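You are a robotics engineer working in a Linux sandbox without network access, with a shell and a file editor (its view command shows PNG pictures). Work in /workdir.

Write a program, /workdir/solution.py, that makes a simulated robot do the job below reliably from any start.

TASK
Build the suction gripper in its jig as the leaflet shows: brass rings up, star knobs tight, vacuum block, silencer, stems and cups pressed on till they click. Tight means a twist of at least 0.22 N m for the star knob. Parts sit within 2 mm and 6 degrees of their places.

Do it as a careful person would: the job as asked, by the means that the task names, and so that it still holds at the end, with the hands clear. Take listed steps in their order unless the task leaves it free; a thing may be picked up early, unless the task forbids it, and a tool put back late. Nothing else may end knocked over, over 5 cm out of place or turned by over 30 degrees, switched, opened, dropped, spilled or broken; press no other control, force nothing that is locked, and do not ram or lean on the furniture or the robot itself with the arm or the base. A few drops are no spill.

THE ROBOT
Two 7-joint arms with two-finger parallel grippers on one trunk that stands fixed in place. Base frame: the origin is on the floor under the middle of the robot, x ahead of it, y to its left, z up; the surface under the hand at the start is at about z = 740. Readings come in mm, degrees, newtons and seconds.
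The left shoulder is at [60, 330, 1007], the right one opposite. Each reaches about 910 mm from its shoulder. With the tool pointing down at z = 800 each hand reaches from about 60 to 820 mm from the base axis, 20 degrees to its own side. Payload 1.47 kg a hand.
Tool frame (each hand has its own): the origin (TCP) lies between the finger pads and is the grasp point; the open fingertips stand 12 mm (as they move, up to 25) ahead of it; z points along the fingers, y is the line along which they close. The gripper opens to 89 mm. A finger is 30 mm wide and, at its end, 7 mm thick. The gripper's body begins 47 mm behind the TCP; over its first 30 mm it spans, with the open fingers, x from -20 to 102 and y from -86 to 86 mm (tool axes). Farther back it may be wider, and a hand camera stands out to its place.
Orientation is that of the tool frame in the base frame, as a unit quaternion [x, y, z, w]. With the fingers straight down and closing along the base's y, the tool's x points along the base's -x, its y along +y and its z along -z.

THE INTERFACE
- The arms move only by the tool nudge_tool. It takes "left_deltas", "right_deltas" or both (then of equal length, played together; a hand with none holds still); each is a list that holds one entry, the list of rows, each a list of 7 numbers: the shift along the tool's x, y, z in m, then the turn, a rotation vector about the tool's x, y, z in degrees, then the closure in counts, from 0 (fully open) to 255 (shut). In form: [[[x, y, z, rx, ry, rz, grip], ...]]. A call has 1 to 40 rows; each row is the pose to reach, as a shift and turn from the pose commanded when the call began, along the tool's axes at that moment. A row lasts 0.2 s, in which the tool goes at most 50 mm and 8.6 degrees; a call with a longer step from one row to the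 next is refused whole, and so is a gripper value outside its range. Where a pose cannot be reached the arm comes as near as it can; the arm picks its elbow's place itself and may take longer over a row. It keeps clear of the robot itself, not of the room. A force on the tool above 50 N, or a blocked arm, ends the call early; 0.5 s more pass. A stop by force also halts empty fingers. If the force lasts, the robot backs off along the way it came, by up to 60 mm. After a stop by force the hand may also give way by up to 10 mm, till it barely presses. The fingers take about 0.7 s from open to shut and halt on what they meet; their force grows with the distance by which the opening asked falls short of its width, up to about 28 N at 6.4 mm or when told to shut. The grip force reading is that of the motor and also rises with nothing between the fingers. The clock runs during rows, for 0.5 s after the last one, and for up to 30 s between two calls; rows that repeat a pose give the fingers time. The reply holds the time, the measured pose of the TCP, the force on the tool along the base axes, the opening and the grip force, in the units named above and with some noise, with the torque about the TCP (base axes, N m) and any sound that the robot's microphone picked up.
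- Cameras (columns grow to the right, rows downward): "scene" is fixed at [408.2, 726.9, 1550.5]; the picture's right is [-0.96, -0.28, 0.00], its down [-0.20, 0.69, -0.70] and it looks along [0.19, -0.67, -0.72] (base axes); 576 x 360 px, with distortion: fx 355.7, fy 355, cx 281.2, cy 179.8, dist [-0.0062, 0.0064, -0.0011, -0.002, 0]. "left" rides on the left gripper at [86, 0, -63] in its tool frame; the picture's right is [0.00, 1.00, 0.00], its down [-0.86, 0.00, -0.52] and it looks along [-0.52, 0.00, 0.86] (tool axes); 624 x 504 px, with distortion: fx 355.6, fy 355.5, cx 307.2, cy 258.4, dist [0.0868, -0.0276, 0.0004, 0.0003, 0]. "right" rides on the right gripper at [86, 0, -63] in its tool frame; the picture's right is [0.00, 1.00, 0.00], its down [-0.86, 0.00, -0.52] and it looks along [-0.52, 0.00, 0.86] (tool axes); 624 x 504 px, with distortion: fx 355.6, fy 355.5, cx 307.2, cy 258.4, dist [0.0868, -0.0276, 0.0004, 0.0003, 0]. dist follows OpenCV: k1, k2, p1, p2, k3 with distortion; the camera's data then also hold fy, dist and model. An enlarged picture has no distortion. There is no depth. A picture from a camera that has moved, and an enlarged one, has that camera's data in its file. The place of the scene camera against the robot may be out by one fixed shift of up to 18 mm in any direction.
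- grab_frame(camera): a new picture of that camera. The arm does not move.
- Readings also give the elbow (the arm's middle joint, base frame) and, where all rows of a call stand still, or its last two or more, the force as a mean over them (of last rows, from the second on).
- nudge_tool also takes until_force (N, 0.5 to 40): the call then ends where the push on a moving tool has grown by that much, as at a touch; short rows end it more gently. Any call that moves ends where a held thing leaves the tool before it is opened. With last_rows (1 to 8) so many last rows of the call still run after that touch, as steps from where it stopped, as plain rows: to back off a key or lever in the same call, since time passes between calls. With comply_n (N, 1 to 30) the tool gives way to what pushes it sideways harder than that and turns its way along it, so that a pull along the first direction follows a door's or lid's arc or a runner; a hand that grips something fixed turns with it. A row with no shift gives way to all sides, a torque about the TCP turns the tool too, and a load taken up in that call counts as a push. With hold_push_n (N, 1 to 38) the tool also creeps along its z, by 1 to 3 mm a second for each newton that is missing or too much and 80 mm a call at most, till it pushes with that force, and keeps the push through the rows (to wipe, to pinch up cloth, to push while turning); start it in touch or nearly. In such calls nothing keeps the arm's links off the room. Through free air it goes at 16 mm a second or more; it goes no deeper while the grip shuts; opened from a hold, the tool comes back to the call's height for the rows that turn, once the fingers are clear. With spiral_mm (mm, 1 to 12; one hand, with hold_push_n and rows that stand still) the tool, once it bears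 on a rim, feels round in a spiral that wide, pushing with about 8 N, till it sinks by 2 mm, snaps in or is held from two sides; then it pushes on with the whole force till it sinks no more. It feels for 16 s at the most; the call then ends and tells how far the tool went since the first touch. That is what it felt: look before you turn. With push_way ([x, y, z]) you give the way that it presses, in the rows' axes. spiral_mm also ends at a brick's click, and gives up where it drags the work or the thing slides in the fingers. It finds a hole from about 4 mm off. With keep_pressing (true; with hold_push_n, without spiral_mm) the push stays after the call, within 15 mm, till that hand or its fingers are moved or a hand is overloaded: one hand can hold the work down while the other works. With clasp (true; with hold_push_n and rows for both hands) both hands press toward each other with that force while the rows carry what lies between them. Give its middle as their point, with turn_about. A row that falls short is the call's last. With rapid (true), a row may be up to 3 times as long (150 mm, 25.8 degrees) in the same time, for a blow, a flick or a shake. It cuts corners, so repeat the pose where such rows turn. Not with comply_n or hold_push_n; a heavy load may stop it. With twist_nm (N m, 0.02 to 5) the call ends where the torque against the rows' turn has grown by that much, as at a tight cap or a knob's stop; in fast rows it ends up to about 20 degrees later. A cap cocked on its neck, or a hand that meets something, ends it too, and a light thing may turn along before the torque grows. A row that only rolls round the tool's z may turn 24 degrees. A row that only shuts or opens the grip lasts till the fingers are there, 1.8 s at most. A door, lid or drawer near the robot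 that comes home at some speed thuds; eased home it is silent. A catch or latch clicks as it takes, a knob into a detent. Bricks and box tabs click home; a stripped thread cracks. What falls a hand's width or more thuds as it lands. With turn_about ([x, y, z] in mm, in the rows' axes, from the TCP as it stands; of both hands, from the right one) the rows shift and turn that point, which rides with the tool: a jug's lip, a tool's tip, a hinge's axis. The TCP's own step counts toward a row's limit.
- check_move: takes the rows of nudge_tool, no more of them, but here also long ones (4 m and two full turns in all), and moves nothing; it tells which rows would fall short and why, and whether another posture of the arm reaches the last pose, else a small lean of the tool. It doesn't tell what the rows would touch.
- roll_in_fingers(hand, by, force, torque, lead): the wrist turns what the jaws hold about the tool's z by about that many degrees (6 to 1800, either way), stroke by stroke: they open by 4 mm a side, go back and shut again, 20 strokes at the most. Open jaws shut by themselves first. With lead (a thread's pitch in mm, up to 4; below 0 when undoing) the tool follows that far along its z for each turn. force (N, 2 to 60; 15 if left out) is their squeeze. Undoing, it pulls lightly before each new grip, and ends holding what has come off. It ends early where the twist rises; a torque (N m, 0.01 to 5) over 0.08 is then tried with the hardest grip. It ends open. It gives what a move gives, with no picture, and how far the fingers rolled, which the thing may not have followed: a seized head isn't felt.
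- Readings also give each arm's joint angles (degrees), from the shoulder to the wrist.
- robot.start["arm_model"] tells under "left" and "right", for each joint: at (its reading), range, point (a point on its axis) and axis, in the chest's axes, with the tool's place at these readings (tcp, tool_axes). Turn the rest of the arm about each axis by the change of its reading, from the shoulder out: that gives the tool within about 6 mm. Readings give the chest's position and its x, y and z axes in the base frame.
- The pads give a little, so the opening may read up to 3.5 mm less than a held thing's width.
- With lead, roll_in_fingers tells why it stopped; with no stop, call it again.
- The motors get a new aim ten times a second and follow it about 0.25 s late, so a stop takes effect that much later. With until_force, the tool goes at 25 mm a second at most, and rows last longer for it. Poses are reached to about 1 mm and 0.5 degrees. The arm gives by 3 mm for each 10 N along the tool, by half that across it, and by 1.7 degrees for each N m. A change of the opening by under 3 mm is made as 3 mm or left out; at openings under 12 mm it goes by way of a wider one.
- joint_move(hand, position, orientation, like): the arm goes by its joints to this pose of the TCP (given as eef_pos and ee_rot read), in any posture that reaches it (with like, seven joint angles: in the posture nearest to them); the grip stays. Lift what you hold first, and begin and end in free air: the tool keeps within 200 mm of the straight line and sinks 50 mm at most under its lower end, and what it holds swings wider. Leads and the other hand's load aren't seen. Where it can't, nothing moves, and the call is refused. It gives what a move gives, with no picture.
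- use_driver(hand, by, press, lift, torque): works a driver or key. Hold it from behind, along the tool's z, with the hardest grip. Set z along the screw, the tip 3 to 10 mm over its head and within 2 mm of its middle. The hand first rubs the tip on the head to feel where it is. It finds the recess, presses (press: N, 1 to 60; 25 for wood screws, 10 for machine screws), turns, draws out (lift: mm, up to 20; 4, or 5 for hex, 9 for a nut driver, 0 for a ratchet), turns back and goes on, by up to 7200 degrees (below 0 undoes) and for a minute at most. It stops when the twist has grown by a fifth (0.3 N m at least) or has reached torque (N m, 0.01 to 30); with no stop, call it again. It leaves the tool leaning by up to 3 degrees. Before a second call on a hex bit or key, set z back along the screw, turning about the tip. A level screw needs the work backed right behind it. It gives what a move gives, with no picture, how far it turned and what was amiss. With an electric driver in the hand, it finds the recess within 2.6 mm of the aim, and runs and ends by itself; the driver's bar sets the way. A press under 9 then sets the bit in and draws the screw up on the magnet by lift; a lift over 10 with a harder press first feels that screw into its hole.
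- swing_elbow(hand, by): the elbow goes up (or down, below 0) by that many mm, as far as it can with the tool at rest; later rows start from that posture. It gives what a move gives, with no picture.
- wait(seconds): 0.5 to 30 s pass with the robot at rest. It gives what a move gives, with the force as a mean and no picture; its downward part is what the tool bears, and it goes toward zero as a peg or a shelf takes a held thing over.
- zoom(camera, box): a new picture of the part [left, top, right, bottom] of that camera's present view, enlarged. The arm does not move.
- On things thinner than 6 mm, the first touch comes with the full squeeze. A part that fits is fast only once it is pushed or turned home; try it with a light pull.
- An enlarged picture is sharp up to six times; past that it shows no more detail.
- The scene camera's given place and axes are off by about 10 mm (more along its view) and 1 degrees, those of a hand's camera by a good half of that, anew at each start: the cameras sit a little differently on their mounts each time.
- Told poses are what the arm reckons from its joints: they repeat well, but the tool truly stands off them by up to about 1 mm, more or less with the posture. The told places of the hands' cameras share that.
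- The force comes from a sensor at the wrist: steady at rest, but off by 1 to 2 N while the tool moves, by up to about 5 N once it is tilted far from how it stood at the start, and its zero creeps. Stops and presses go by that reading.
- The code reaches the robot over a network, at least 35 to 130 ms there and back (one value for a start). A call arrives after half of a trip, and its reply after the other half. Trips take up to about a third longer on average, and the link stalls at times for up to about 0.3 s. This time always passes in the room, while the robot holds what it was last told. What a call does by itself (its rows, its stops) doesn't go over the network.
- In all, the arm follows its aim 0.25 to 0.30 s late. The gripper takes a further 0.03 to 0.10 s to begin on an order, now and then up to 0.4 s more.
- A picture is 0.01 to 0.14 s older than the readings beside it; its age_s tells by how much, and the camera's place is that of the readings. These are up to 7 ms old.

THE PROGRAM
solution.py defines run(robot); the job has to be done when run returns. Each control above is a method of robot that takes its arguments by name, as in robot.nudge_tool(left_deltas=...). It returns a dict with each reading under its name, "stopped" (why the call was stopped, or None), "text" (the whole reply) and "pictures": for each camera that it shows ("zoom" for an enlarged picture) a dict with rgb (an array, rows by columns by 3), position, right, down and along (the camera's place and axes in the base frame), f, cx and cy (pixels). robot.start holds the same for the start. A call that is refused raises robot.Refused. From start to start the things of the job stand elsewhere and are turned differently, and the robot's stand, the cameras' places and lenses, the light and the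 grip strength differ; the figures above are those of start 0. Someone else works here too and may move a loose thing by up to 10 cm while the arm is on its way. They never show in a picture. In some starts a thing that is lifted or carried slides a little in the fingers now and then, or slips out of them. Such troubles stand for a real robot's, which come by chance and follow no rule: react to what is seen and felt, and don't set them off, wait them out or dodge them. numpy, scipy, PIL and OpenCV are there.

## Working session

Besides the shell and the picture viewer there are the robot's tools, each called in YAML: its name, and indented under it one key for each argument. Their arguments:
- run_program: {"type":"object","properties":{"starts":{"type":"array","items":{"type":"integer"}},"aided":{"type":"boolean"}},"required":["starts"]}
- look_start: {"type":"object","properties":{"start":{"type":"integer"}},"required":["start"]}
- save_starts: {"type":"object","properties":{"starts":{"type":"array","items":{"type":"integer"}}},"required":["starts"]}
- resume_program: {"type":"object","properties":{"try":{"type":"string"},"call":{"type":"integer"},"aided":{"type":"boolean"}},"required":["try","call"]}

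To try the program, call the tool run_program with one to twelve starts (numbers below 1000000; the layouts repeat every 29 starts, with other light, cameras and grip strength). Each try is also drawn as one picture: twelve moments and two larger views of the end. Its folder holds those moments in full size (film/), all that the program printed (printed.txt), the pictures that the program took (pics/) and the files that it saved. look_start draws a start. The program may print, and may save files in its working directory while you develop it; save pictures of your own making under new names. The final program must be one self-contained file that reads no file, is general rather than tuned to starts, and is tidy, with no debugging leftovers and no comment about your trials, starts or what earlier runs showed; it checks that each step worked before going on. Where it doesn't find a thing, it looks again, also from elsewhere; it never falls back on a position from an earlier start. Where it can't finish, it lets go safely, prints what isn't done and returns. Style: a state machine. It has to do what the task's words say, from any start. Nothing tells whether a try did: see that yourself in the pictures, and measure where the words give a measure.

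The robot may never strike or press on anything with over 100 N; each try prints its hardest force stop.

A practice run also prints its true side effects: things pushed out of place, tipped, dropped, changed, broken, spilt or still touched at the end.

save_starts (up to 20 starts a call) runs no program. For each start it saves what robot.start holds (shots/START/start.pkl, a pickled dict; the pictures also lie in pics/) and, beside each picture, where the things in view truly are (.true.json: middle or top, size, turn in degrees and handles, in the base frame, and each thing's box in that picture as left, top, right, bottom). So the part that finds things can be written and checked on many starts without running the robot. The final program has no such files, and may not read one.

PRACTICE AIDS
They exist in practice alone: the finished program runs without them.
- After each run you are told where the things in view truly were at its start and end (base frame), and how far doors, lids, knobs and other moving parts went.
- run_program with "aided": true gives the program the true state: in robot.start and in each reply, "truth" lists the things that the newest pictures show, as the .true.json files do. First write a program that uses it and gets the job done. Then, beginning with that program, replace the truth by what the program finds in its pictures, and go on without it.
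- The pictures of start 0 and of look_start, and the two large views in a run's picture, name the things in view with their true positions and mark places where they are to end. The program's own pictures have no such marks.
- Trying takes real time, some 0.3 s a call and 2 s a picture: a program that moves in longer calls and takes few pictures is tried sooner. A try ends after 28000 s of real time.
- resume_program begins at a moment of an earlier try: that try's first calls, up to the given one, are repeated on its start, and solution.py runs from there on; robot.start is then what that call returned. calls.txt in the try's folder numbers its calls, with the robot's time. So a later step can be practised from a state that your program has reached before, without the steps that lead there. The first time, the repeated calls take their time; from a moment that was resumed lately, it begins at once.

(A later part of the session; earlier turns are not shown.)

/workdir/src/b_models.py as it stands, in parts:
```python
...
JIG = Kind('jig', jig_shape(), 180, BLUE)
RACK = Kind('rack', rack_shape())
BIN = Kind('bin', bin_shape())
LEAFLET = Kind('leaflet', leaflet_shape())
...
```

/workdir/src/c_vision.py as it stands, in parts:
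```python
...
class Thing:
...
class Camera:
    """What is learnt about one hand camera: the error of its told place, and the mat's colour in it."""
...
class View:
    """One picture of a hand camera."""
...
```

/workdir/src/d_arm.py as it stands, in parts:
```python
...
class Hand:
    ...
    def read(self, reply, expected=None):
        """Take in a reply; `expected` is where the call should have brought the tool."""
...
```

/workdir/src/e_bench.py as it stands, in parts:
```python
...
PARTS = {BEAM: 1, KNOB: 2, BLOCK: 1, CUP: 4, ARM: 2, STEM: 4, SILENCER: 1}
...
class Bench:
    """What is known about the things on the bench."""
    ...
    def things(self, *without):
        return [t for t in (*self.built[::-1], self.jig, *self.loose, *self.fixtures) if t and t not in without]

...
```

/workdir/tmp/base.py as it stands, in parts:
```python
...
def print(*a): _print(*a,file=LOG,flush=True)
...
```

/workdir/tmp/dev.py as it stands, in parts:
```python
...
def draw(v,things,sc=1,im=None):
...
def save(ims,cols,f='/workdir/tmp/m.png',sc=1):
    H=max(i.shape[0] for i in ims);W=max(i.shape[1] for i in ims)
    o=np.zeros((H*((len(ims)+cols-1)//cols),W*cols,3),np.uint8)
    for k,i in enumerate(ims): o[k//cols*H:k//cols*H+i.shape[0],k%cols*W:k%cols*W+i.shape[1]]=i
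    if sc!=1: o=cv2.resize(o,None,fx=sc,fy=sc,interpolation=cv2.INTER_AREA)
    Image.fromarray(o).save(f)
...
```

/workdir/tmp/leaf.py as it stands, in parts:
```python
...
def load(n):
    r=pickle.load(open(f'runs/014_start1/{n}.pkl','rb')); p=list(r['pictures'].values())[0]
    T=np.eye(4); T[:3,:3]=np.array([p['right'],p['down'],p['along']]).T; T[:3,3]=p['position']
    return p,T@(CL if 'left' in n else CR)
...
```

```bash
cd /workdir && cat src/g_task.py; cat tmp/dev.py; cat mk.sh lg.sh
```

```text
# ------------------------------------------------------------------ the job

HOVER = 22.0
PRESS_LIMIT = 42.0
TIGHT, THREAD_PITCH = 0.3, 1.25
MOST_SETBACKS, MOST_STATES = 40, 400


class State(Enum):
    SURVEY = auto()
    CHOOSE = auto()
    SEARCH = auto()
    PICK = auto()
    SET_DOWN = auto()
    INSERT = auto()
    INSPECT = auto()
    FASTEN = auto()
    REVIEW = auto()
    RECOVER = auto()
    FINISH = auto()


def overhead(x, y):
    """The tool pose that has the camera looking straight down on a point of the bench."""
    return pointing((x, y, TABLE + 410), -UP, -Y) @ inv(MOUNT)


def misfit(pose, place, kind):
    """How far a part is from a place: sideways and upward in mm, and its lean and its turn in degrees."""
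    offset = pose[:3, 3] - place[:3, 3]
    spin = abs(wrap(heading(pose[:, 0]) - heading(place[:, 0]), 180)) if kind.period == 180 else 0.0
    return np.hypot(*offset[:2]), offset[2], angle_between(pose[:3, 2], place[:3, 2]), spin


class Builder:
    """The state machine; the method named after a state does its work and returns the next state."""

    def __init__(self, robot):
        self.robot = robot
        self.hands = [Hand(robot, side) for side in ('right', 'left')]
        self.bench = Bench()
        self.planner = Planner(self.bench, self.hands)
        self.hand = self.hands[0]
        self.seat = self.carry = self.touch = self.lost_at = self.trouble = None
        self.setbacks = self.vain_searches = 0

    def run(self):
        state = State.SURVEY
        for _ in range(MOST_STATES):
            if state is State.FINISH:
                break
            try:
                state = getattr(self, state.name.lower())()
            except (Setback, self.robot.Refused) as trouble:
                self.trouble, self.setbacks = trouble, self.setbacks + 1
                state = State.RECOVER if self.setbacks < MOST_SETBACKS else State.FINISH
        self.finish()

    # -------------------------------------------------------------- getting about

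    def travel(self, hand, pose, swivel=0.0):
        """Bring the hand to a pose in free air, with the other one out of its way."""
        for other in self.hands:
            if other is not hand and not other.parked:
                self.park(other)
        self.hand, hand.parked = hand, False
        self.drive(hand, pose, swivel)

    def park(self, hand):
        self.drive(hand, overhead(380, 450 * np.sign(SHOULDER[hand.side][1])), 0.0)
        hand.parked = True

    def drive(self, hand, pose, swivel):
        goal = solve_arm(hand.side, pose, swivel)[0][0]
        if np.abs(goal - hand.joints).max() < 25 and np.linalg.norm(vector(inv(hand.aim) @ pose)) < 8:
            return
        legs, refusals = self.planner.route(hand, goal), 0
        while legs:
            if hand.jump(pose if len(legs) == 1 else arm_frames(hand.side, legs[0])[0], legs[0]):
                legs.pop(0)
            elif hand.stopped or refusals == 3:
                raise Setback('the arm did not get through')
            else:
                refusals += 1
                legs.insert(0, (hand.joints + legs[0]) / 2)

    def register(self, views, hiders=()):
        """Tie the pictures to the jig; gives the move from the bench's frame to the one that the arm now tells."""
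        bench = self.bench
        drift = fit([bench.jig, *bench.built], views[:1], (1.5, 1.5, 1.5, 0.25, 0.25, 0.25), 3.0, [*hiders, *bench.loose])
        for view in views:
            view.rebase(inv(drift))
        hiders = [Thing(t.kind, inv(drift) @ t.pose) for t in hiders]
        if bench.built:
            move = fit(bench.built, views, (1.0, 1.0, 0.1, 0.05, 0.05, 0.4), 2.5, [bench.jig, *hiders])
            for part in bench.built:
                part.pose = move @ part.pose
        return drift

    # -------------------------------------------------------------- finding things

    def find_jig(self):
        views = [hand.first_view for hand in self.hands]
        for point in ((550, 0), (550, -200), (450, 200), None):
            found = [jig for view in views for jig in search(JIG, UPRIGHT, [view], [], lambda p: p[:, 0] > 200, tries=2)]
            jig = max(found, key=lambda t: t.quality, default=None)
            if jig and jig.quality > 0.3:
                return jig
            if point:
                self.travel(self.hand, overhead(*point))
                views = [self.hand.look()]
        raise Setback('the jig is not to be seen')

    def survey(self):
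        """Calibrate both cameras on the jig, and map the bench from above."""
        bench, wide, overheads = self.bench, [], []
        bench.jig, places = self.find_jig(), []
        middle = bench.jig.pose[:3, 3]
        for hand in self.hands:
            outward, side = unit((middle - SHOULDER[hand.side]) * [1, 1, 0]), np.sign(SHOULDER[hand.side][1])
            way, views = unit(0.27 * outward - UP), []
            for roll in (-135, -45, 45, 135):
                self.travel(hand, pointing(middle - 245 * way, way, outward) @ turn(z=roll))
                views.append(hand.look())
            for y in middle[1] + side * np.array([10, 225, 435]):
                self.travel(hand, overhead(middle[0] + 10, y))
                views.append(hand.look())
                overheads += [views[-1], *(hand.zoom(views[-1], (middle[0] + x, y, TABLE), 320) for x in (-100, 130))]
            hand.camera.correction = np.eye(4)
            places.append(calibrate(hand.camera, views[:5], bench.jig))
            if places[-1].quality < 0.6:
                raise Setback('the camera could not be calibrated on the jig')
            wide += views
        bench.jig.pose = places[0].pose @ small(vector(inv(places[0].pose) @ places[1].pose) / 2)
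        bench.map_out(wide)
        bench.find(overheads)
        return State.SEARCH

    def search(self):
        """Look for the missing parts: around the place where one was lost, and then all over the bench."""
        bench = self.bench
        start = bench.jig.centre if self.lost_at is None else self.lost_at
        points = grid(np.linspace(bench.mat[0, 0] + 100, bench.mat[1, 0] + 40, 3), np.linspace(*bench.mat[:, 1] + (20, -20), 5), [TABLE])
        points = [start * [1, 1, 0] + TABLE * UP] * 2 + sorted(points, key=lambda p: np.linalg.norm(p - start))
        used = []
        for i, point in enumerate(points):
            if not any(map(bench.missing, PARTS)):
                break
            stop, hand = self.planner.viewpoint(point, 360, used if i < 2 or self.vain_searches else ())
            if stop:
                self.travel(hand, stop.pose, stop.swivel)
                views = hand.study(point, 300)
                used = [-views[0].pose[:3, 2]]
                bench.confirm(views[1:], point, 200)
                bench.find_anyhow(views)
        self.lost_at = None
        self.vain_searches += any(map(bench.missing, PARTS))
        return State.CHOOSE

    def choose(self):
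        """Take up the next step of the leaflet."""
        bench = self.bench
        self.seat = seat = next((seat for seat in bench.seats if not seat.done), None)
        if seat is None:
            return State.REVIEW
        if seat.part:
            return State.INSPECT
        if not any(part.kind is seat.kind for part in bench.loose):
            return State.SEARCH if self.vain_searches < 3 else State.FINISH
        self.carry = (seat.kind is ARM and self.planner.clearing()) or self.planner.next_carry(seat)
        if self.carry:
            return State.PICK
        self.lost_at = next(part.centre for part in bench.loose if part.kind is seat.kind)
        bench.loose = [part for part in bench.loose if part.kind is not seat.kind]
        self.vain_searches += 1
        return State.SEARCH

    # -------------------------------------------------------------- carrying

    def pick(self):
        """Look at the part from close by, take it and lift it."""
        bench, hand, part, take = self.bench, self.carry.hand, self.carry.part, self.carry.take
        self.touch, self.lost_at = take.pose, part.centre
        self.travel(hand, take.before, take.swivel)
        hand.move_fingers(take.opening)
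        bench.confirm(hand.study(part.centre, 2 * part.shape.radius + 40), part.centre, 90)
        if part not in bench.loose:
            return State.SEARCH
        move = part.pose @ inv(take.target)
        pose = move @ take.pose
        if np.linalg.norm(vector(inv(take.pose) @ pose)) > 8 or not self.planner.still_free(take, pose, part):
            return State.CHOOSE
        hand.glide(pose @ shift(z=-32), 120)
        hand.glide(pose, 25, until_force=7)
        if np.linalg.norm(hand.pose[:3, 3] - pose[:3, 3]) > 2.5:
            bench.loose.remove(part)
            raise Setback('the fingers met something on their way to the part')
        hand.move_fingers(part.kind.grip_opening)
        bench.loose.remove(part)
        if not take.width - 3.5 < hand.opening < take.width + 2.5:
            raise Setback('the fingers did not close on the part as they should')
        slack = vector(inv(hand.pose) @ pose)
        hand.held = Held(part.kind, shift(slack[0], 0, slack[2]) @ inv(pose) @ part.pose, part.kind.grip_opening + 1.2)
        self.lost_at = None
        hand.step(*(take.after - take.pose)[:3, 3], speed=80)
        return State.INSERT if self.carry.seat else State.SET_DOWN

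    def regard_held(self, hand, views):
        """Measure how the part now sits between the fingers."""
        held, tool = hand.held, views[0].tool
        part = Thing(held.kind, tool @ held.offset)
        turns = [turn(*tool[:3, 1] * a) for a in np.arange(-8, 9) * min(4, 100 / part.shape.radius)]
        slid = sharpen(part, views[1], turns, grid(np.arange(-8, 8.1, 0.8), [0], np.arange(-8, 8.1, 2)) @ tool[:3, :3].T)
        options = []
        for start, spread, favour in ((part, (0.7, 0.3, 0.4, 0.5, 2, 0.5), 0.06), (slid, (2, 0.3, 2, 0.5, 4, 0.5), 0.0)):
            seen = Thing(held.kind, fit([start], views, spread, 1.5, axes=tool) @ start.pose)
            options.append((judge(seen, views[1])[0] + favour, seen.pose))
        quality, pose = max(options, key=lambda option: option[0])
        if quality < 0.35:
            raise Setback('the part does not sit in the fingers as it should')
        held.offset = inv(tool) @ pose

    def tool_for(self, hand, place):
        """The tool pose nearest to the present one that has the held part at a place, or an equal one."""
        now = hand.aim @ hand.held.offset
        spin = vector(inv(place) @ now)[5]
        period = hand.held.kind.period if hand.held.kind is not KNOB else 0
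        return place @ turn(z=period * round(spin / period) if period else spin) @ inv(hand.held.offset)

    def let_go(self, hand, opening):
        hand.held = None
        hand.move_fingers(opening)
        hand.step(z=LIFT, speed=100)

    def set_down(self):
        """Lay the held part on a free spot."""
        hand, leave = self.hand, self.carry.leave
        self.touch, kind = leave.pose, hand.held.kind
        self.travel(hand, leave.before, leave.swivel)
        hand.glide(raised(leave.pose, 15), 100)
        hand.glide(raised(leave.pose, -3), 15, until_force=3)
        part = Thing(kind, leave.target)
        self.let_go(hand, leave.opening)
        self.bench.loose.append(part)
        return State.CHOOSE

    def line_up(self, hand, seat):
        """The tool pose that brings the held part into its seat, from a look at both."""
        bench, kind = self.bench, seat.kind
        part = Thing(kind, hand.pose @ hand.held.offset)
        mouth = bench.place_of(seat)[:3, 3] + kind.entry * UP
        views = hand.study((mouth + part.centre) / 2, 2 * min(kind.shape.radius, 60) + 45)
        self.regard_held(hand, views)
        drift = self.register(views, [Thing(kind, hand.pose @ hand.held.offset)])
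        if seat.parent:
            parent, lean = seat.parent.part, 1.5 if seat.parent.kind is STEM else 0.05
            hiders = [Thing(kind, views[0].tool @ hand.held.offset), *bench.things(parent)]
            parent.pose = fit([parent], views, (0.7, 0.7, 0.1, lean, lean, 0.3), 1.5, hiders) @ parent.pose
        return self.tool_for(hand, drift @ raised(bench.place_of(seat), kind.proud))

    def insert(self):
        """Lower the held part into its seat, by eye and then by feel, and let it go."""
        hand, seat, leave = self.hand, self.seat, self.carry.leave
        self.touch, goal, depth = leave.pose, leave.pose, seat.kind.entry - seat.kind.proud
        self.travel(hand, leave.before, leave.swivel)
        hand.clicked = False
        for attempt in range(3):
            for _ in range(3):
                hand.glide(raised(goal, depth + HOVER), 80)
                goal, before = self.line_up(hand, seat), goal
                if np.linalg.norm(vector(inv(before) @ goal)) < 4:
                    break
            hand.glide(raised(goal, depth + 3), 60)
            unloaded = hand.force
            hand.glide(raised(goal, -1), 12, until_force=4)
            if hand.pose[2, 3] - goal[2, 3] > 1.2:
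                hand.bear_down(unloaded, 9, hand.pose[2, 3] - goal[2, 3] - 0.5)
            if attempt and hand.pose[2, 3] - goal[2, 3] > depth - 2:
                hand.follow([hand.aim] * 2, hold_push_n=10, spiral_mm=4, push_way=(-hand.aim[2, :3]).tolist())
            if hand.pose[2, 3] - goal[2, 3] < max(1.5, min(depth - 4, 5)):
                seat.part = Thing(seat.kind, raised(self.bench.place_of(seat), seat.kind.proud))
                seat.fastened = hand.clicked or not seat.kind.proud
                self.let_go(hand, leave.opening)
                return State.INSPECT
            hand.step(z=8, speed=40)
        raise Setback('the part does not go into its seat')

    # -------------------------------------------------------------- fastening and checking

    def inspect(self):
        """See from above whether the part stands in its seat."""
        bench, seat = self.bench, self.seat
        part, kind = seat.part, seat.kind
        stop, hand = self.planner.from_above(apply(part.pose, kind.top * UP), kind.work_opening, part)
        if stop is None:
            raise Setback('there is no room over the part')
        self.travel(hand, stop.before, stop.swivel)
        hand.move_fingers(kind.work_opening)
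        views = hand.study(part.centre, 2 * kind.shape.radius + 30)
        seat.part = None
        drift = self.register(views, [part])
        place, others = bench.place_of(seat), bench.things()
        seen = seated(part, views, others)
        if seen.quality < 0.3:
            self.lost_at = part.centre
            return State.SEARCH
        aside, above, lean, spin = misfit(seen.pose, place, kind)
        if aside > 2.5 or above > kind.proud + 4 or lean > 8 or spin > 5:
            bench.loose.append(seen)
            return State.CHOOSE
        seat.part = seen
        self.touch = shift(*apply(drift @ seen.pose, kind.top * UP) - apply(part.pose, kind.top * UP)) @ stop.pose
        seat.done = seat.fastened and above < 2
        return State.CHOOSE if seat.done else State.FASTEN

    def fasten(self):
        """Screw a knob tight, or press a part on till it clicks."""
        hand, seat = self.hand, self.seat
        seat.tries += 1
        if seat.tries > 4:
            return State.FINISH
        seat.fastened = self.screw(hand, self.touch) if seat.kind is KNOB else self.press(hand, self.touch)
        if seat.fastened:
            seat.part.pose[2, 3] = self.bench.place_of(seat)[2, 3]
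        hand.glide(raised(self.touch, 42), 100)
        return State.INSPECT

    def screw(self, hand, pose):
        hand.glide(raised(pose, 20), 100)
        if not hand.glide(pose, 25, until_force=7):
            raise Setback('the fingers met something on their way to the knob')
        for _ in range(6):
            hand.read(self.robot.roll_in_fingers(hand=hand.side, by=720, force=30, torque=TIGHT, lead=THREAD_PITCH))
            hand.aim_fingers(hand.opening)
            if 'rose to the torque' in hand.text:
                return True
            height = max(hand.pose[2, 3], pose[2, 3] - KNOB.proud - 1)
            hand.glide(pointing((*pose[:2, 3], height), -UP, hand.pose[:3, 0]))
        return False

    def press(self, hand, pose):
        hand.glide(raised(pose, 5), 80)
        unloaded = hand.force
        hand.glide(raised(pose, -5), 10, until_force=3)
        hand.bear_down(unloaded, PRESS_LIMIT, 14)
        clicked = hand.clicked
        hand.step(z=0.3 * max(hand.force[2] - unloaded[2], 0) + 8, speed=30)
        return clicked

    def review(self):
        """Look the finished gripper over; a part that no longer shows in its seat is taken up again."""
        bench = self.bench
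        stop, hand = self.planner.viewpoint(bench.jig.centre + 50 * UP, 330)
        self.travel(hand, stop.pose, stop.swivel)
        views = hand.study(bench.jig.centre + 50 * UP, 240)
        self.register(views)
        for seat in bench.seats:
            quality, share = judge(seat.part, views[1], bench.things(seat.part))
            seat.done = bool(share < 0.6 or quality > 0.25 or seat.reviewed)
            seat.reviewed = True
        return State.FINISH if all(seat.done for seat in bench.seats) else State.CHOOSE

    # -------------------------------------------------------------- when something goes wrong

    def recover(self):
        """Get the hand free and empty, and go on from what the cameras then show."""
        hand, bench = self.hand, self.bench
        if self.touch is not None and not isinstance(self.trouble, Dropped):
            self.planner.failed.append(self.touch)
        self.touch = None
        if isinstance(self.trouble, Dropped) and hand.held:
            self.lost_at, hand.held = apply(hand.pose @ hand.held.offset, hand.held.kind.shape.centre), None
        if not hand.held:
            hand.move_fingers(min(hand.opening + 12, FULL_OPENING))
        if hand.pose[2, 3] < TABLE + 180:
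            hand.step(z=40, speed=60)
        if hand.held:
            self.carry = self.planner.unloading(hand)
            return State.SET_DOWN if self.carry else State.FINISH
        return State.SURVEY if bench.mat is None else State.SEARCH

    def finish(self):
        """Let go safely, draw back and tell what is left undone."""
        for hand in self.hands:
            try:
                if hand.held:
                    hand.glide(shift(z=TABLE + 25 - hand.pose[2, 3]) @ hand.aim, 25, until_force=4)
                    self.let_go(hand, FULL_OPENING)
                self.park(hand)
            except (Setback, self.robot.Refused) as trouble:
                print(f'The {hand.side} hand could not draw back: {trouble}')
        undone = [seat.kind.name for seat in self.bench.seats if not seat.done]
        print('Not done: ' + ', '.join(undone) if undone else 'The suction gripper is built.')


def run(robot):
    Builder(robot).run()
import sys,glob,pickle,json,time,os
from PIL import Image
for _f in sorted(glob.glob('/workdir/src/[a-z]_*.py')):
    exec(compile(open(_f).read(),_f,'exec'))
np.set_printoptions(suppress=True,precision=2,linewidth=200)
def loadview(f,cams):
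    r=pickle.load(open(f,'rb')); p=list(r['pictures'].values())[0]
    r.setdefault('side','right'); v=View(p,cams[r['side']],r['tool'][2]); v.r=r; v.name=os.path.basename(f)[:-4]; v.side=r['side']
    if 'dist' in p: v.camera.learn_colour(v.rgb)
    return v
def startviews(s,cams):
    d=pickle.load(open(f'/workdir/shots/{s}/start.pkl','rb')); out=[]
    for c in ('left','right'):
        v=View(d['pictures'][c],cams[c],d[c+'_opening']); v.camera.learn_colour(v.rgb); v.side=c; v.name='start'+c; out.append(v)
    return out
def draw(v,things,sc=1,im=None):
    im=cv2.resize(v.rgb if im is None else im,None,fx=sc,fy=sc,interpolation=cv2.INTER_LINEAR)
    for t in things:
        P,Tn,_=visible_edges(v,t,[o for o in things if o is not t])
        if len(P)<3: continue
        M=inv(v.pose)@t.pose
        tol=max(1.0, 0.5*v.focal[0]/np.linalg.norm(apply(M,t.shape.centre)))
        _,_,off,w=match_edges(v,M,P,Tn,tol)
        for (a,b),o,k in zip((v.pixels(apply(M,P))+.5)*sc-.5,off,w):
            im[int(round(b)),int(round(a))]=(0,255,0) if abs(o)<tol and k>0 else (255,0,255)
    return im
PAL={MAT:(0,110,0),DARK:(40,40,90),GREY:(170,170,170),CREAM:(255,255,180),YELLOW:(255,255,0),ORANGE:(255,130,0),RED:(255,0,0),BLUE:(0,80,255)}
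def classes(v,dist=400):
    L=v.level(dist,1.2); im=np.zeros((*L.colours.shape,3),np.uint8)
    for b,c in PAL.items(): im[(L.colours&b)>0]=c
    im[~L.valid]=(90,0,90); return im
def save(ims,cols,f='/workdir/tmp/m.png',sc=1):
    H=max(i.shape[0] for i in ims);W=max(i.shape[1] for i in ims)
    o=np.zeros((H*((len(ims)+cols-1)//cols),W*cols,3),np.uint8)
    for k,i in enumerate(ims): o[k//cols*H:k//cols*H+i.shape[0],k%cols*W:k%cols*W+i.shape[1]]=i
    if sc!=1: o=cv2.resize(o,None,fx=sc,fy=sc,interpolation=cv2.INTER_AREA)
    Image.fromarray(o).save(f)
def truth(s):
    T={}
    for c in ('scene','left','right'):
        for t in json.load(open(f'/workdir/shots/{s}/pics/000_{c}.true.json'))['things']: T[(t['name'],tuple(t['centre']))]=t
    return list(T.values())
def loadv(f,cams):
    r=pickle.load(open(f,'rb')); p=dict(r['pic']); p['rgb']=cv2.imdecode(r['enc'],1)
    v=View(p,cams[r['side']],r['opening']); v.r=r; v.name=os.path.basename(f)[:-4]; v.side=r['side']
    if 'dist' in p: v.camera.learn_colour(v.rgb)
    return v
def loadrun(d,idx=None):
    cams={'left':Camera(),'right':Camera()}
    fs=sorted(glob.glob(d+'/v*.pkl'))
    if idx is not None: fs=[fs[i] for i in idx]
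    return cams,[loadv(f,cams) for f in fs]
def survey(s):
    cams,V=loadrun(f'/workdir/runs/015_start{s}')
    c=pickle.load(open(f'/workdir/tmp/cal{s}.pkl','rb'))
    for k in c: cams[k].correction=c[k][0]
    return cams,V,Thing(JIG,c['right'][1])
def survey2(s,run='016'):
    cams,V=loadrun(f'/workdir/runs/{run}_start{s}',range(28)); f=f'/workdir/tmp/cal{run}_{s}.pkl'
    if not os.path.exists(f):
        anyw=lambda P:(P[:,0]>200)&(P[:,0]<1000)&(abs(P[:,1])<700)
        jig=max((t for v in V[:2] for t in search(JIG,UPRIGHT,[v],[],anyw,tries=2)),key=lambda t:t.quality); out={}
        for side,vs in (('right',V[2:7]),('left',V[15:20])):
            j=calibrate(cams[side],vs,jig); out[side]=(cams[side].correction,j.pose)
        pickle.dump(out,open(f,'wb'))
    c=pickle.load(open(f,'rb'))
    for k in c: cams[k].correction=c[k][0]
    return cams,V,Thing(JIG,c['right'][1])
#!/bin/bash
# mk.sh [extra files]: development build
cd /workdir && cat src/[a-z]_*.py tmp/hook.py "$@" > solution.py && python3 -m py_compile solution.py
#!/bin/bash
# lg.sh run_start : digest
grep -vE "^    |^      view|STATE (choose|inspect|insert|fasten|set_down)" /workdir/runs/$1/log.txt | sed -e 's/ real=[0-9]* cpu=[0-9]* rss=[0-9]*//' -e 's/  */ /g' | cut -c1-${2:-200}
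```

```bash
cd /workdir && cat src/f_plan.py
```

```text
# ------------------------------------------------------------------ planning

STANDOFF, LIFT = 70.0, 55.0
ROOMY, LINK_RADIUS = 7.0, 58.0
SWIVELS = np.array([0, 20, -15, 40])
TILTS = (0, -10, 10, -20, 20, -32, 32, -45, 45)
TRUNK = Thing(Kind('trunk', Shape([(-150, 125, -400, 400, 0, 330, 0)], grain=25.0)), shift(z=TABLE))


@dataclass(eq=False)
class Stop:
    """A tool pose at which the fingers go between `opening` and `width`, on a part `span` wide at `target`.

    The tool comes from `before` and goes on to `after`, with the elbow at `swivel` and at least `least` of room.
    """
    cost: float
    pose: np.ndarray
    before: np.ndarray
    after: np.ndarray
    width: float = 0.0
    span: float = 0.0
    target: np.ndarray = None
    opening: float = 0.0
    swivel: float = 0.0
    least: float = 0.0


@dataclass(eq=False)
class Carry:
    """A part's way from where it lies to its seat, or, with no seat, to a better spot."""
    hand: Hand
    part: Thing
    take: Stop
    leave: Stop
    seat: Seat = None

    @property
    def cost(self):
        return self.take.cost + self.leave.cost


def gaps(shape, pose, things, limit):
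    """The gap between a shape at a pose and each thing that is near it, up to the limit."""
    points, back = apply(pose, shape.skin), inv(pose)
    low, high = points.min(0) - limit, points.max(0) + limit
    for thing in things:
        if np.linalg.norm(np.clip(thing.centre, low, high) - thing.centre) < thing.shape.radius:
            theirs, ours = apply(thing.pose, thing.shape.skin), apply(inv(thing.pose), points)
            theirs = apply(back, theirs[within(theirs, low, high)])
            ours = ours[within(ours, thing.shape.bounds[0] - limit, thing.shape.bounds[1] + limit)]
            yield min(shape.distance(theirs).min(initial=limit), thing.shape.distance(ours).min(initial=limit))


def crowding(shape, pose, things, least):
    """What it costs that things are close to a shape at a pose; infinite if one is closer than `least`."""
    cost = 0.0
    for gap in gaps(shape, pose, things, ROOMY):
        if gap < least:
            return np.inf
        cost += (ROOMY - gap) ** 2 / 20
    return cost


def headroom(shape, pose):
    return apply(pose, shape.skin)[:, 2].min() - TABLE


def link_gap(side, joints, things):
    """The least gap between the forearm and the bench or the things on it."""
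    _, elbow, wrist = arm_frames(side, joints)
    points = np.vstack([elbow, spaced(elbow, wrist, 50), wrist])
    near = [t for t in things if t is not TRUNK and np.linalg.norm(points - t.centre, axis=1).min() < t.shape.radius + 90]
    distances = [t.shape.distance(apply(inv(t.pose), points)).min() for t in near]
    return min([points[:, 2].min() - TABLE, *distances]) - LINK_RADIUS


def reach(side, paths):
    """For each path of tool poses: the best swivel of the elbow, and what the strain costs (infinite: out of reach)."""
    costs = []
    for swivel in SWIVELS:
        joints, room = solve_arm(side, paths, swivel)
        room = room.reshape(paths.shape[:2]).min(1)
        smooth = np.abs(np.diff(joints.reshape(*paths.shape[:2], 7), axis=1)).max((1, 2), initial=0) < 50
        costs.append(np.where((room > 3) & smooth, np.maximum(20 - room, 0) / 10 + abs(swivel) / 100, np.inf))
    return SWIVELS[np.argmin(costs, axis=0)], np.min(costs, axis=0)


def pinches(part):
    """All the ways to set the fingers on a part."""
    axes_of, standing = part.pose[:3, :3], abs(part.pose[2, 2]) > 0.9
    for pinch in part.kind.pinches:
        centre = apply(part.pose, pinch.centre)
        if pinch.axis is not None:
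            axes = [axes_of @ pinch.axis]
        elif standing:
            axes = [axes_of @ apply(turn(z=a), Y) for a in range(0, 180, 15)]
        else:
            axes = [unit(np.cross(UP, axes_of[:, 2]))]
        width = min(pinch.width, part.kind.grip_opening + 4) if part.kind.grip_opening else pinch.width
        floor = max(centre[2] - pinch.depth - 6 * (not standing), TABLE + 1.5)
        for axis, sign, tilt in itertools.product([a for a in axes if abs(a[2]) < 0.3], SIDES, TILTS):
            pose = pointing(centre, axis * axis[2] - UP, np.cross(UP, sign * axis)) @ turn(y=tilt)
            for offset in (0, -6, 6, -12, 12):
                inset = (centre[2] + offset * pose[2, 0] - 15 * abs(pose[2, 0]) - floor) / -pose[2, 2]
                if inset + pinch.face > 3:
                    tool = pose @ shift(offset, 0, inset - fingertip(width))
                    cost = pinch.cost + abs(tilt) / 20 + abs(offset) / 15 + max(0, 6 - inset - pinch.face) / 3
                    yield Stop(cost, tool, tool @ shift(z=-STANDOFF), raised(tool, LIFT), width, pinch.width, part.pose)


def lifted(side, joints, height):
    """The posture near the given one that holds the tool higher."""
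    goal = raised(arm_frames(side, joints)[0], height)
    low, high = JOINT_LOW + [3, 3, 3, 41, 3, 3, 3], JOINT_HIGH - 3

    def errors(angles):
        return np.r_[vector(inv(goal) @ arm_frames(side, angles)[0]) * [1, 1, 1, 2, 2, 2], 0.3 * (angles - joints)]

    return least_squares(errors, np.clip(joints, low + 0.1, high - 0.1), bounds=(low, high), xtol=1e-3).x


def best_of(options):
    """The cheapest (stop, hand); a parked hand counts as dearer."""
    return min(options, key=lambda option: option[0].cost + 0.6 * option[1].parked if option[0] else np.inf)


class Planner:
    """Chooses grasps, places and ways that the arms can reach without meeting anything."""

    def __init__(self, bench, hands):
        self.bench, self.hands = bench, hands
        self.failed = []

    def workable(self, hand, stops, things, check):
        """The stops that are in reach and pass the check, the cheapest first; check(stop) is the cost of its room."""
        if not stops:
            return
        swivels, strains = reach(hand.side, np.array([(s.before, s.pose, s.after) for s in stops]))
        poses = np.array([stop.pose for stop in stops])
        for pose in self.failed:
            strains += 2.0 * (np.abs((poses - pose)[:, :3] * [60, 60, 60, 1]).max((1, 2)) < 20)
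        queue = sorted((stop.cost + strain, i, None) for i, (stop, strain) in enumerate(zip(stops, strains)) if strain < np.inf)
        while queue:
            cost, i, checked = heapq.heappop(queue)
            if checked:
                yield replace(checked, cost=cost)
                continue
            stop = replace(stops[i], swivel=swivels[i])
            cost += check(stop)
            if cost < np.inf and link_gap(hand.side, solve_arm(hand.side, stop.pose, stop.swivel)[0][0], things) > 0:
                heapq.heappush(queue, (cost, i, stop))

    @staticmethod
    def finger_room(stop, part, things, least):
        """The cost of the room for the open and the shut fingers; sets how far they open."""
        shut = gripper_shape(round(stop.width))
        cost = crowding(shut, stop.pose, things, least) / 2 if headroom(shut, stop.pose) > 0.8 else np.inf
        if cost == np.inf:
            return cost
        options = []
        for spare, extra in ((12, 0.0), (6, 0.8)):
            fingers = gripper_shape(round(stop.span + spare))
            if crowding(fingers, stop.pose, [part], 0.3) < np.inf:
                options.append((crowding(fingers, stop.pose, things, least) / 2 + extra, stop.span + spare))
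                if options[-1][0] < 0.8:
                    break
        extra, stop.opening = min(options, default=(np.inf, 0))
        return cost + extra

    def takes(self, hand, part, things, least=1.0):
        """The workable ways for this hand to take the part."""
        def check(stop):
            cost = self.finger_room(stop, part, things, least)
            fingers, offset = gripper_shape(round(stop.opening)), inv(stop.pose) @ part.pose
            if cost == np.inf or any(crowding(fingers, stop.pose @ shift(z=-d), things, least) == np.inf for d in (30, STANDOFF)):
                return np.inf
            for after in (stop.after, stop.before):
                way = [shift(*(after - stop.pose)[:3, 3] * k) @ stop.pose for k in (0.3, 0.6, 1)]
                if all(crowding(fingers, p, things, least - 1) + crowding(part.shape, p @ offset, things, -1.5) < np.inf for p in way):
                    stop.after, stop.least = after, least
                    return cost
            return np.inf

        return self.workable(hand, list(pinches(part)), things, check)

    def still_free(self, take, pose, part):
        """Whether the fingers have room at a grasp that has been moved to the pose."""
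        fingers, things = gripper_shape(round(take.opening)), self.bench.things(part)
        return min(gaps(fingers, pose, things, 1.0), default=1.0) >= take.least - 0.7

    def leaves(self, hand, kind, take, targets, things, seated):
        """The workable ways to leave a part, held as in `take`, at one of the (cost, pose) targets."""
        def check(stop):
            part = Thing(kind, stop.target)
            cost = self.finger_room(stop, part, things, 0.3)
            fingers = gripper_shape(round(stop.opening))
            if cost == np.inf or any(crowding(fingers, raised(stop.pose, h), things, 0.3) == np.inf for h in (15, 40)):
                return np.inf
            return cost + (0 if seated else crowding(kind.shape, stop.target, things, 5.0))

        grip = inv(take.target) @ take.pose
        spins = [turn(z=a) for a in np.arange(0, 360, kind.period or 15)]
        stops = []
        for (cost, target), spin in itertools.product(targets, spins):
            pose = target @ spin @ grip
            if abs(pose[2, 1]) < 0.2 and pose[2, 2] < (0.25 if seated else -0.5):
                above = raised(pose, LIFT + kind.entry * seated)
                stops.append(Stop(cost, pose, above, above, take.width, take.span, target @ spin))
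        return self.workable(hand, stops, things, check)

    def direct(self, part, seat, things, bound=np.inf, least=1.0):
        """The cheapest carry that brings the part straight to its seat, if one costs less than the bound."""
        best, target = None, raised(self.bench.place_of(seat), part.kind.proud)
        for hand in self.by_distance(part.centre):
            for count, take in enumerate(self.takes(hand, part, things, least)):
                if take.cost >= bound or (best and count > 12):
                    break
                leave = next(self.leaves(hand, part.kind, take, [(0.0, target)], things, True), None)
                if leave and take.cost + leave.cost < bound:
                    best = Carry(hand, part, take, leave, seat)
                    bound = best.cost - 0.2
        return best

    def free_spots(self, part, near):
        """Ways to lay the part on the mat, away from other things and close to a point, as (cost, pose)."""
        bench, kind = self.bench, part.kind
        points = grid(*(np.arange(low, high, 30) for low, high in zip(bench.mat[0] + 60, bench.mat[1] - 30)), [TABLE])
        room = np.min([t.shape.distance(apply(inv(t.pose), points + height * UP))
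                       for t in bench.things(part) + bench.future for height in (5, 55)], axis=0)
        costs = np.maximum(min(kind.shape.radius, 60) + 45 - room, 0) / 10 + np.linalg.norm((points - near)[:, :2], axis=1) / 120
        targets = []
        for _ in range(10):
            i = costs.argmin()
            targets += [(costs[i] + rank, shift(*points[i, :2]) @ turn(z=yaw) @ resting(rest, kind.shape, TABLE))
                        for rank, rest in enumerate(kind.rests[:-1] or kind.rests) for yaw in range(0, 360, 30)]
            costs[np.linalg.norm(points - points[i], axis=1) < 80] = np.inf
        return targets

    def transfer(self, part, seat=None, least=1.0):
        """A carry that lays the part on a free spot, from where it can go to the seat if one is given."""
        things = self.bench.things(part) + [TRUNK]
        targets = self.free_spots(part, self.bench.place_of(seat)[:3, 3] if seat else part.centre)
        useless = []
        for hand in self.by_distance(part.centre):
            for take in self.takes(hand, part, things, least):
                for leave in itertools.islice(self.leaves(hand, part.kind, take, targets, things, False), 60):
                    moved = Thing(part.kind, leave.target)
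                    if any(np.linalg.norm(moved.centre - point) < 10 for point in useless):
                        continue
                    if seat is None or self.direct(moved, seat, things):
                        return Carry(hand, part, take, leave)
                    useless.append(moved.centre)
                if len(useless) >= 6:
                    return None
        return None

    def unloading(self, hand):
        """A carry that lays down the part that the hand holds."""
        part = Thing(hand.held.kind, hand.pose @ hand.held.offset)
        take = Stop(0.0, hand.pose, hand.pose, hand.pose, hand.opening, hand.opening + 4, part.pose)
        leaves = self.leaves(hand, part.kind, take, self.free_spots(part, part.centre), self.bench.things() + [TRUNK], False)
        return next((Carry(hand, part, take, leave) for leave in leaves), None)

    def by_distance(self, point):
        return sorted(self.hands, key=lambda hand: np.linalg.norm(SHOULDER[hand.side] - point))

    def next_carry(self, seat):
        """The carry that brings the seat's filling on: a direct one, a transfer, or one that clears the way."""
        bench = self.bench
        parts = sorted((p for p in bench.loose if p.kind is seat.kind),
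                       key=lambda p: np.linalg.norm(p.centre - bench.place_of(seat)[:3, 3]))
        for least in (1.0, -1.5):
            best = None
            for part in parts:
                bound = best.cost - 0.5 if best else np.inf
                best = self.direct(part, seat, bench.things(part) + [TRUNK], bound, least) or best
            blockers = [other for part in parts for other in bench.loose
                        if other is not part and next(gaps(part.shape, part.pose, [other], 45), 45) < 45]
            options = itertools.chain([best], (self.transfer(part, seat, least) for part in parts),
                                      (self.transfer(other, None, least) for other in blockers))
            carry = next(filter(None, options), None)
            if carry:
                return carry
        return None

    def clearing(self):
        """A carry for a part that could no longer be taken once the gripper is built over it."""
        bench, future = self.bench, self.bench.future
        for part in bench.loose:
            things = bench.things(part) + [TRUNK]
            column = apply(part.pose, part.shape.skin) * [1, 1, 0] + (TABLE + 56) * UP
            if part.kind is not ARM and any(t.shape.distance(apply(inv(t.pose), column)).min() < 45 for t in future):
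                hand = self.by_distance(part.centre)[0]
                if next(self.takes(hand, part, things + future), Stop(np.inf, *[None] * 3)).cost > 2.5:
                    carry = self.transfer(part)
                    if carry:
                        return carry
        return None

    def from_above(self, point, width, part):
        """The best hand and pose for bringing the fingertips, `width` apart, straight down on a point of a part."""
        things, fingers = self.bench.things(part) + [TRUNK], gripper_shape(round(width))
        options = []
        for hand in self.hands:
            outward, stops = unit((point - SHOULDER[hand.side]) * [1, 1, 0]), []
            for lean, roll in itertools.product((0,) if part.kind is KNOB else (0, 3, 6, 10), range(0, 360, 15)):
                pose = pointing(point, np.radians(lean) * outward - UP, outward) @ turn(z=roll) @ shift(z=-fingertip(width))
                stops.append(Stop(lean / 3, pose, raised(pose, 42), raised(pose, 42)))
            stop = next(self.workable(hand, stops, things, lambda s: crowding(fingers, s.pose, things, 1.0)), None)
            options.append((stop, hand))
        return best_of(options)

    def viewpoint(self, point, distance, used=()):
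        """The best hand and pose for a picture of a point, from a direction unlike the used ones."""
        things, fingers, stops = self.bench.things() + [TRUNK], gripper_shape(89), []
        for slant, azimuth in [(0, 0), *itertools.product((18, 36), range(0, 360, 45))]:
            way = apply(turn(z=azimuth) @ turn(y=slant), UP)
            cost = slant / 30 + sum(3 * max(0, 1 - angle_between(way, other) / 30) for other in used)
            cost += 3 * any(t.hides(point[None], point + distance * way)[0] for t in things)
            for roll in range(0, 360, 45):
                pose = pointing(point + distance * way, -way, apply(turn(z=roll), X)) @ inv(MOUNT)
                stops.append(Stop(cost, pose, pose, pose))

        def check(stop):
            return 0.0 if min(gaps(fingers, stop.pose, things, 40), default=40) > 30 else np.inf

        return best_of([(next(self.workable(hand, stops, things, check), None), hand) for hand in self.hands])

    def route(self, hand, goal):
        """The postures through which the arm gets to the goal posture without meeting anything."""
        things = self.bench.things() + [Thing(Kind('hand', gripper_shape(89)), h.pose) for h in self.hands if h is not hand]
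        bodies = [(gripper_shape(round(hand.opening)), UPRIGHT)]
        if hand.held:
            bodies.append((hand.held.kind.shape, hand.held.offset))

        def room(joints):
            tool = arm_frames(hand.side, joints)[0]
            return min(20, link_gap(hand.side, joints, things) + 15, *(
                gap for shape, offset in bodies
                for gap in (headroom(shape, tool @ offset) - 10, *gaps(shape, tool @ offset, things, 20))))

        def clear(a, b):
            steps = spaced(0, 1, 3 / max(np.abs(b - a).max(), 1))
            return all(room(a + (b - a) * k) > margin for k in steps)

        margin = min(room(hand.joints), room(goal)) - 4
        for first, last in ((0, 0), (0, 60), (60, 0), (70, 70), (150, 150), (280, 280)):
            vias = [lifted(hand.side, joints, height) for joints, height in ((hand.joints, first), (goal, last)) if height]
            if all(clear(a, b) for a, b in zip([hand.joints, *vias], [*vias, goal])):
                return [*vias, goal]
        raise Setback('no free way for the arm')
```

```bash
cd /workdir && ls runs/ | tail -8; ls runs/018_start1 | grep -v '^v' | head -30; grep -nE "view|STATE|HELD|DRIFT|SEATED|MISFIT|CONFIRM" runs/018_start1/log.txt | sed -n '60,200p' | sed -e 's/ real=[0-9]* cpu=[0-9]* rss=[0-9]*//' -e 's/  */ /g' | cut -c1-110 | grep -vE "STATE (choose)" | awk '/ view /{printf "%s ", $3; next} {print}' | head -90
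```

```text
016_start6
016_start9
017_start0
017_start1
017_start3
018_start1
018_start2
018_start4
calls.txt
film
film.png
log.txt
pics
printed.txt
s0042_choose.pkl
s0042_search.pkl
s0063_choose.pkl
s0077_choose.pkl
s0098_choose.pkl
s0118_choose.pkl
s0128_search.pkl
s0131_choose.pkl
s0140_search.pkl
s0143_choose.pkl
s0152_search.pkl
s0155_choose.pkl
s0164_search.pkl
s0167_choose.pkl
s0176_search.pkl
s0179_choose.pkl
s0189_search.pkl
s0192_choose.pkl
s0201_search.pkl
s0204_choose.pkl
s0213_search.pkl
s0216_choose.pkl
s0225_search.pkl
s0228_choose.pkl
39 117: HELD cross arm shift [-0.1 -0.1 -0.6] turn [ 0.5 0. -0.1] q 0.97 truth d [ 0.1 0.9 -0.8] tilt 0
118: DRIFT [-0.62, -0.3, 0.59, 0.22, -0.35, 0.01] q 0.73 beam [ 0.2 -0.1 0.5 0.1 0.2 -0.2]
123:STATE inspect t=177.4 call 94 
40 41 128: DRIFT [-0.52, -0.37, 0.5, 0.3, 0.44, 0.08] q 0.93 beam [ 0.2 -0.1 0.6 0.1 0.2 -0.2]
129: SEATED q 0.91 truth d [ 0.4 -0.2 0.2] tilt 0
130: MISFIT cross arm [ 0.7 -0.2 2.9 0.3]
132:STATE pick t=182.7 call 98 cross arm l at [578. 353. 746.] q 0.97 tilt 0 w 25/37 sw 0 cost 0.0 least 1.0 -
42 43 137: CONFIRM cross arm q 1.00 moved 0.5 truth d [-0.7 1. -0.1] tilt 0
142:STATE insert t=200.5 call 106 
44 45 147: HELD cross arm shift [-0.2 -0.1 -0.4] turn [ 0.5 -0.1 -0. ] q 0.99 truth d [ 0.3 0.7 -0.3] tilt 0
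148: DRIFT [0.38, -0.43, 0.09, -0.03, -0.33, -0.04] q 0.79 beam [ 0.2 -0. 0.6 0.1 0.2 -0.3]
153:STATE inspect t=216.2 call 114 
46 47 158: DRIFT [0.37, -0.95, -0.62, 0.14, 0.26, 0.15] q 0.81 beam [ 0. -0. 0.6 0.1 0.2 -0.3]
159: SEATED q 0.92 truth d [ 0.6 0. -0.6] tilt 0
160: MISFIT cross arm [0.2 0.6 0.2 0.3]
162:STATE pick t=222.1 call 118 star knob r at [315. 272. 751.] q 0.90 tilt 0 w 34/46 sw 0 cost 0.0 least 1.0 
48 49 168: CONFIRM star knob q 0.91 moved 2.8 truth d [2.8 0.5 0.3] tilt 0
173:STATE recover t=235.8 call 126 Setback('the fingers did not close on the part as they should')
176:STATE search t=238.7 call 128 
50 51 180: CONFIRM 
183:STATE pick t=241.8 call 131 star knob r at [314. 275. 751.] q 0.90 tilt 0 w 34/46 sw 0 cost 0.0 least 1.0 
52 53 188: CONFIRM star knob q 0.85 moved 1.0 truth d [-0.5 0.3 0.2] tilt 0
193:STATE recover t=251.9 call 138 Setback('the fingers did not close on the part as they should')
196:STATE search t=254.8 call 140 
54 55 200: CONFIRM 
203:STATE pick t=257.5 call 143 star knob r at [315. 275. 751.] q 0.84 tilt 0 w 34/46 sw 0 cost 0.0 least 1.0 
56 57 208: CONFIRM star knob q 0.86 moved 2.1 truth d [1.3 2.3 0.3] tilt 0
213:STATE recover t=266.6 call 150 Setback('the fingers did not close on the part as they should')
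216:STATE search t=269.6 call 152 
58 59 220: CONFIRM 
223:STATE pick t=271.5 call 155 star knob r at [314. 274. 751.] q 0.89 tilt 0 w 34/46 sw 0 cost 0.0 least 1.0 
60 61 228: CONFIRM star knob q 0.91 moved 1.3 truth d [0.1 1.7 0.3] tilt 0
233:STATE recover t=281.4 call 162 Setback('the fingers did not close on the part as they should')
236:STATE search t=284.3 call 164 
62 63 240: CONFIRM 
243:STATE pick t=286.2 call 167 star knob r at [315. 274. 751.] q 0.90 tilt 0 w 34/46 sw 0 cost 0.0 least 1.0 
64 65 248: CONFIRM star knob q 0.92 moved 2.7 truth d [ 2.3 -1.1 0.3] tilt 0
253:STATE recover t=298.9 call 174 Setback('the fingers did not close on the part as they should')
256:STATE search t=301.8 call 176 
66 67 260: CONFIRM 
263:STATE pick t=306.1 call 179 star knob l at [538. 488. 751.] q 0.83 tilt 0 w 34/46 sw 0 cost 0.0 least 1.0 
68 69 269: CONFIRM star knob q 0.96 moved 1.1 truth d [0.1 2. 0.3] tilt 0
274:STATE recover t=319.4 call 187 Setback('the fingers did not close on the part as they should')
277:STATE search t=322.4 call 189 
70 71 281: CONFIRM 
284:STATE pick t=325.2 call 192 star knob l at [538. 489. 751.] q 0.81 tilt 0 w 34/46 sw 0 cost 0.0 least 1.0 
72 73 289: CONFIRM star knob q 0.97 moved 1.8 truth d [-0.6 2. 0.3] tilt 0
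294:STATE recover t=334.4 call 199 Setback('the fingers did not close on the part as they should')
297:STATE search t=337.4 call 201 
74 75 301: CONFIRM 
304:STATE pick t=339.1 call 204 star knob l at [538. 489. 751.] q 0.83 tilt 0 w 34/46 sw 0 cost 0.0 least 1.0 
76 77 309: CONFIRM star knob q 1.00 moved 1.0 truth d [0.6 0. 0.3] tilt 0
314:STATE recover t=351.9 call 211 Setback('the fingers did not close on the part as they should')
317:STATE search t=354.8 call 213 
78 79 321: CONFIRM 
324:STATE pick t=360.1 call 216 star knob l at [538. 489. 751.] q 0.78 tilt 0 w 34/46 sw 0 cost 0.0 least 1.0 
80 81 329: CONFIRM star knob q 0.84 moved 0.9 truth d [-0.5 0.9 0.2] tilt 0
334:STATE recover t=369.4 call 223 Setback('the fingers did not close on the part as they should')
337:STATE search t=372.4 call 225 
82 83 341: CONFIRM 
344:STATE pick t=374.2 call 228 star knob l at [538. 489. 751.] q 0.80 tilt 0 w 34/46 sw 0 cost 0.0 least 1.0 
84 85 349: CONFIRM star knob q 0.86 moved 1.1 truth d [-0.5 1.1 0.2] tilt 0
354:STATE recover t=386.0 call 235 Setback('the fingers did not close on the part as they should')
357:STATE search t=389.0 call 237 
86 87 361: CONFIRM 
364:STATE pick t=393.1 call 240 star knob l at [538. 489. 751.] q 0.82 tilt 0 w 34/46 sw 20 cost 0.2 least 1.0
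88 89 369: CONFIRM star knob q 0.92 moved 0.8 truth d [-0.6 0.5 0.2] tilt 0
374:STATE recover t=406.9 call 247 Setback('the fingers did not close on the part as they should')
377:STATE search t=409.9 call 249 
90 91 381: CONFIRM 
384:STATE pick t=415.9 call 252 star knob l at [315. 275. 751.] q 0.89 tilt 20 w 34/46 sw 0 cost 1.0 least 1.0
92 93 389: CONFIRM star knob q 0.88 moved 2.0 truth d [1.4 1.7 0.3] tilt 0
394:STATE recover t=426.7 call 259 Setback('the fingers did not close on the part as they should')
```

```bash
cd /workdir && cat >> tmp/dev.py <<'E'
KINDS={k.name:k for k in (JIG,RACK,BIN,LEAFLET,*PARTS)}
def lv(run,i):
    "one saved view with its camera state"
    f=f'/workdir/runs/{run}/v{i:03d}.pkl'; r=pickle.load(open(f,'rb')); c=Camera(); c.correction=r['corr']; c.mat=r['mat']
    p=dict(r['pic']); p['rgb']=cv2.imdecode(r['enc'],1); v=View(p,c,r['opening']); v.r=r; v.side=r['side']; v.name=f'{run}/{i}'
    return v
def benchof(d):
    B=Bench(); B.mat=d['mat']
    for n,p,q in d['things']:
        t=Thing(KINDS[n],p.copy(),q)
        if t.kind is JIG: B.jig=t
        elif t.kind in PARTS: B.loose.append(t)
        else: B.fixtures.append(t)
    for s,(p,f,dn) in zip(B.seats,d['seats']):
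        s.part=None if p is None else Thing(s.kind,p.copy()); s.fastened,s.done=f,dn
    return B
def heldof(v):
    h=v.r['held']
    return [] if not h else [Thing(KINDS[h[0]],v.tool@h[1])]
E
cat > tmp/ix.py <<'E'
import sys,pickle,glob
for run in sys.argv[1:]:
    last=None
    for f in sorted(glob.glob(f'/workdir/runs/{run}/v*.pkl')):
        r=pickle.load(open(f,'rb'))
        if r['held'] and 'dist' not in r['pic']: print(run,f[-7:-4],r['side'][0],r['held'][0],end=' | ')
    print()
E
python3 tmp/ix.py 018_start1 018_start2 018_start4 | sed 's/018_start[0-9] //g'
```

```text
031 l main beam | 039 l cross arm | 045 l cross arm | 115 r star knob | 151 l star knob | 159 r vacuum block | 167 l silencer | 169 l silencer | 171 l silencer | 
031 r main beam | 039 l cross arm | 045 l cross arm | 123 l star knob | 159 l star knob | 167 r vacuum block | 175 r silencer | 
031 r main beam | 037 l cross arm | 043 l cross arm | 145 l star knob | 155 r star knob | 
```

```bash
cd /workdir && cat > tmp/a.py <<'E'
exec(open('/workdir/tmp/dev.py').read())
ims=[]
for run,i in (('018_start1',115),('018_start4',145),('018_start1',167),('018_start2',175)):
    v=lv(run,i); B=benchof(v.r['bench']); print(v.rgb.shape,v.focal)
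    ims.append(draw(v,heldof(v)+B.things(),1))
save(ims,2)
E
python3 tmp/a.py
```

```text
(503, 624, 3) [791. 791.]
(503, 624, 3) [743.7 743.7]
(503, 624, 3) [753.1 753.1]
(503, 624, 3) [788.8 788.8]
```

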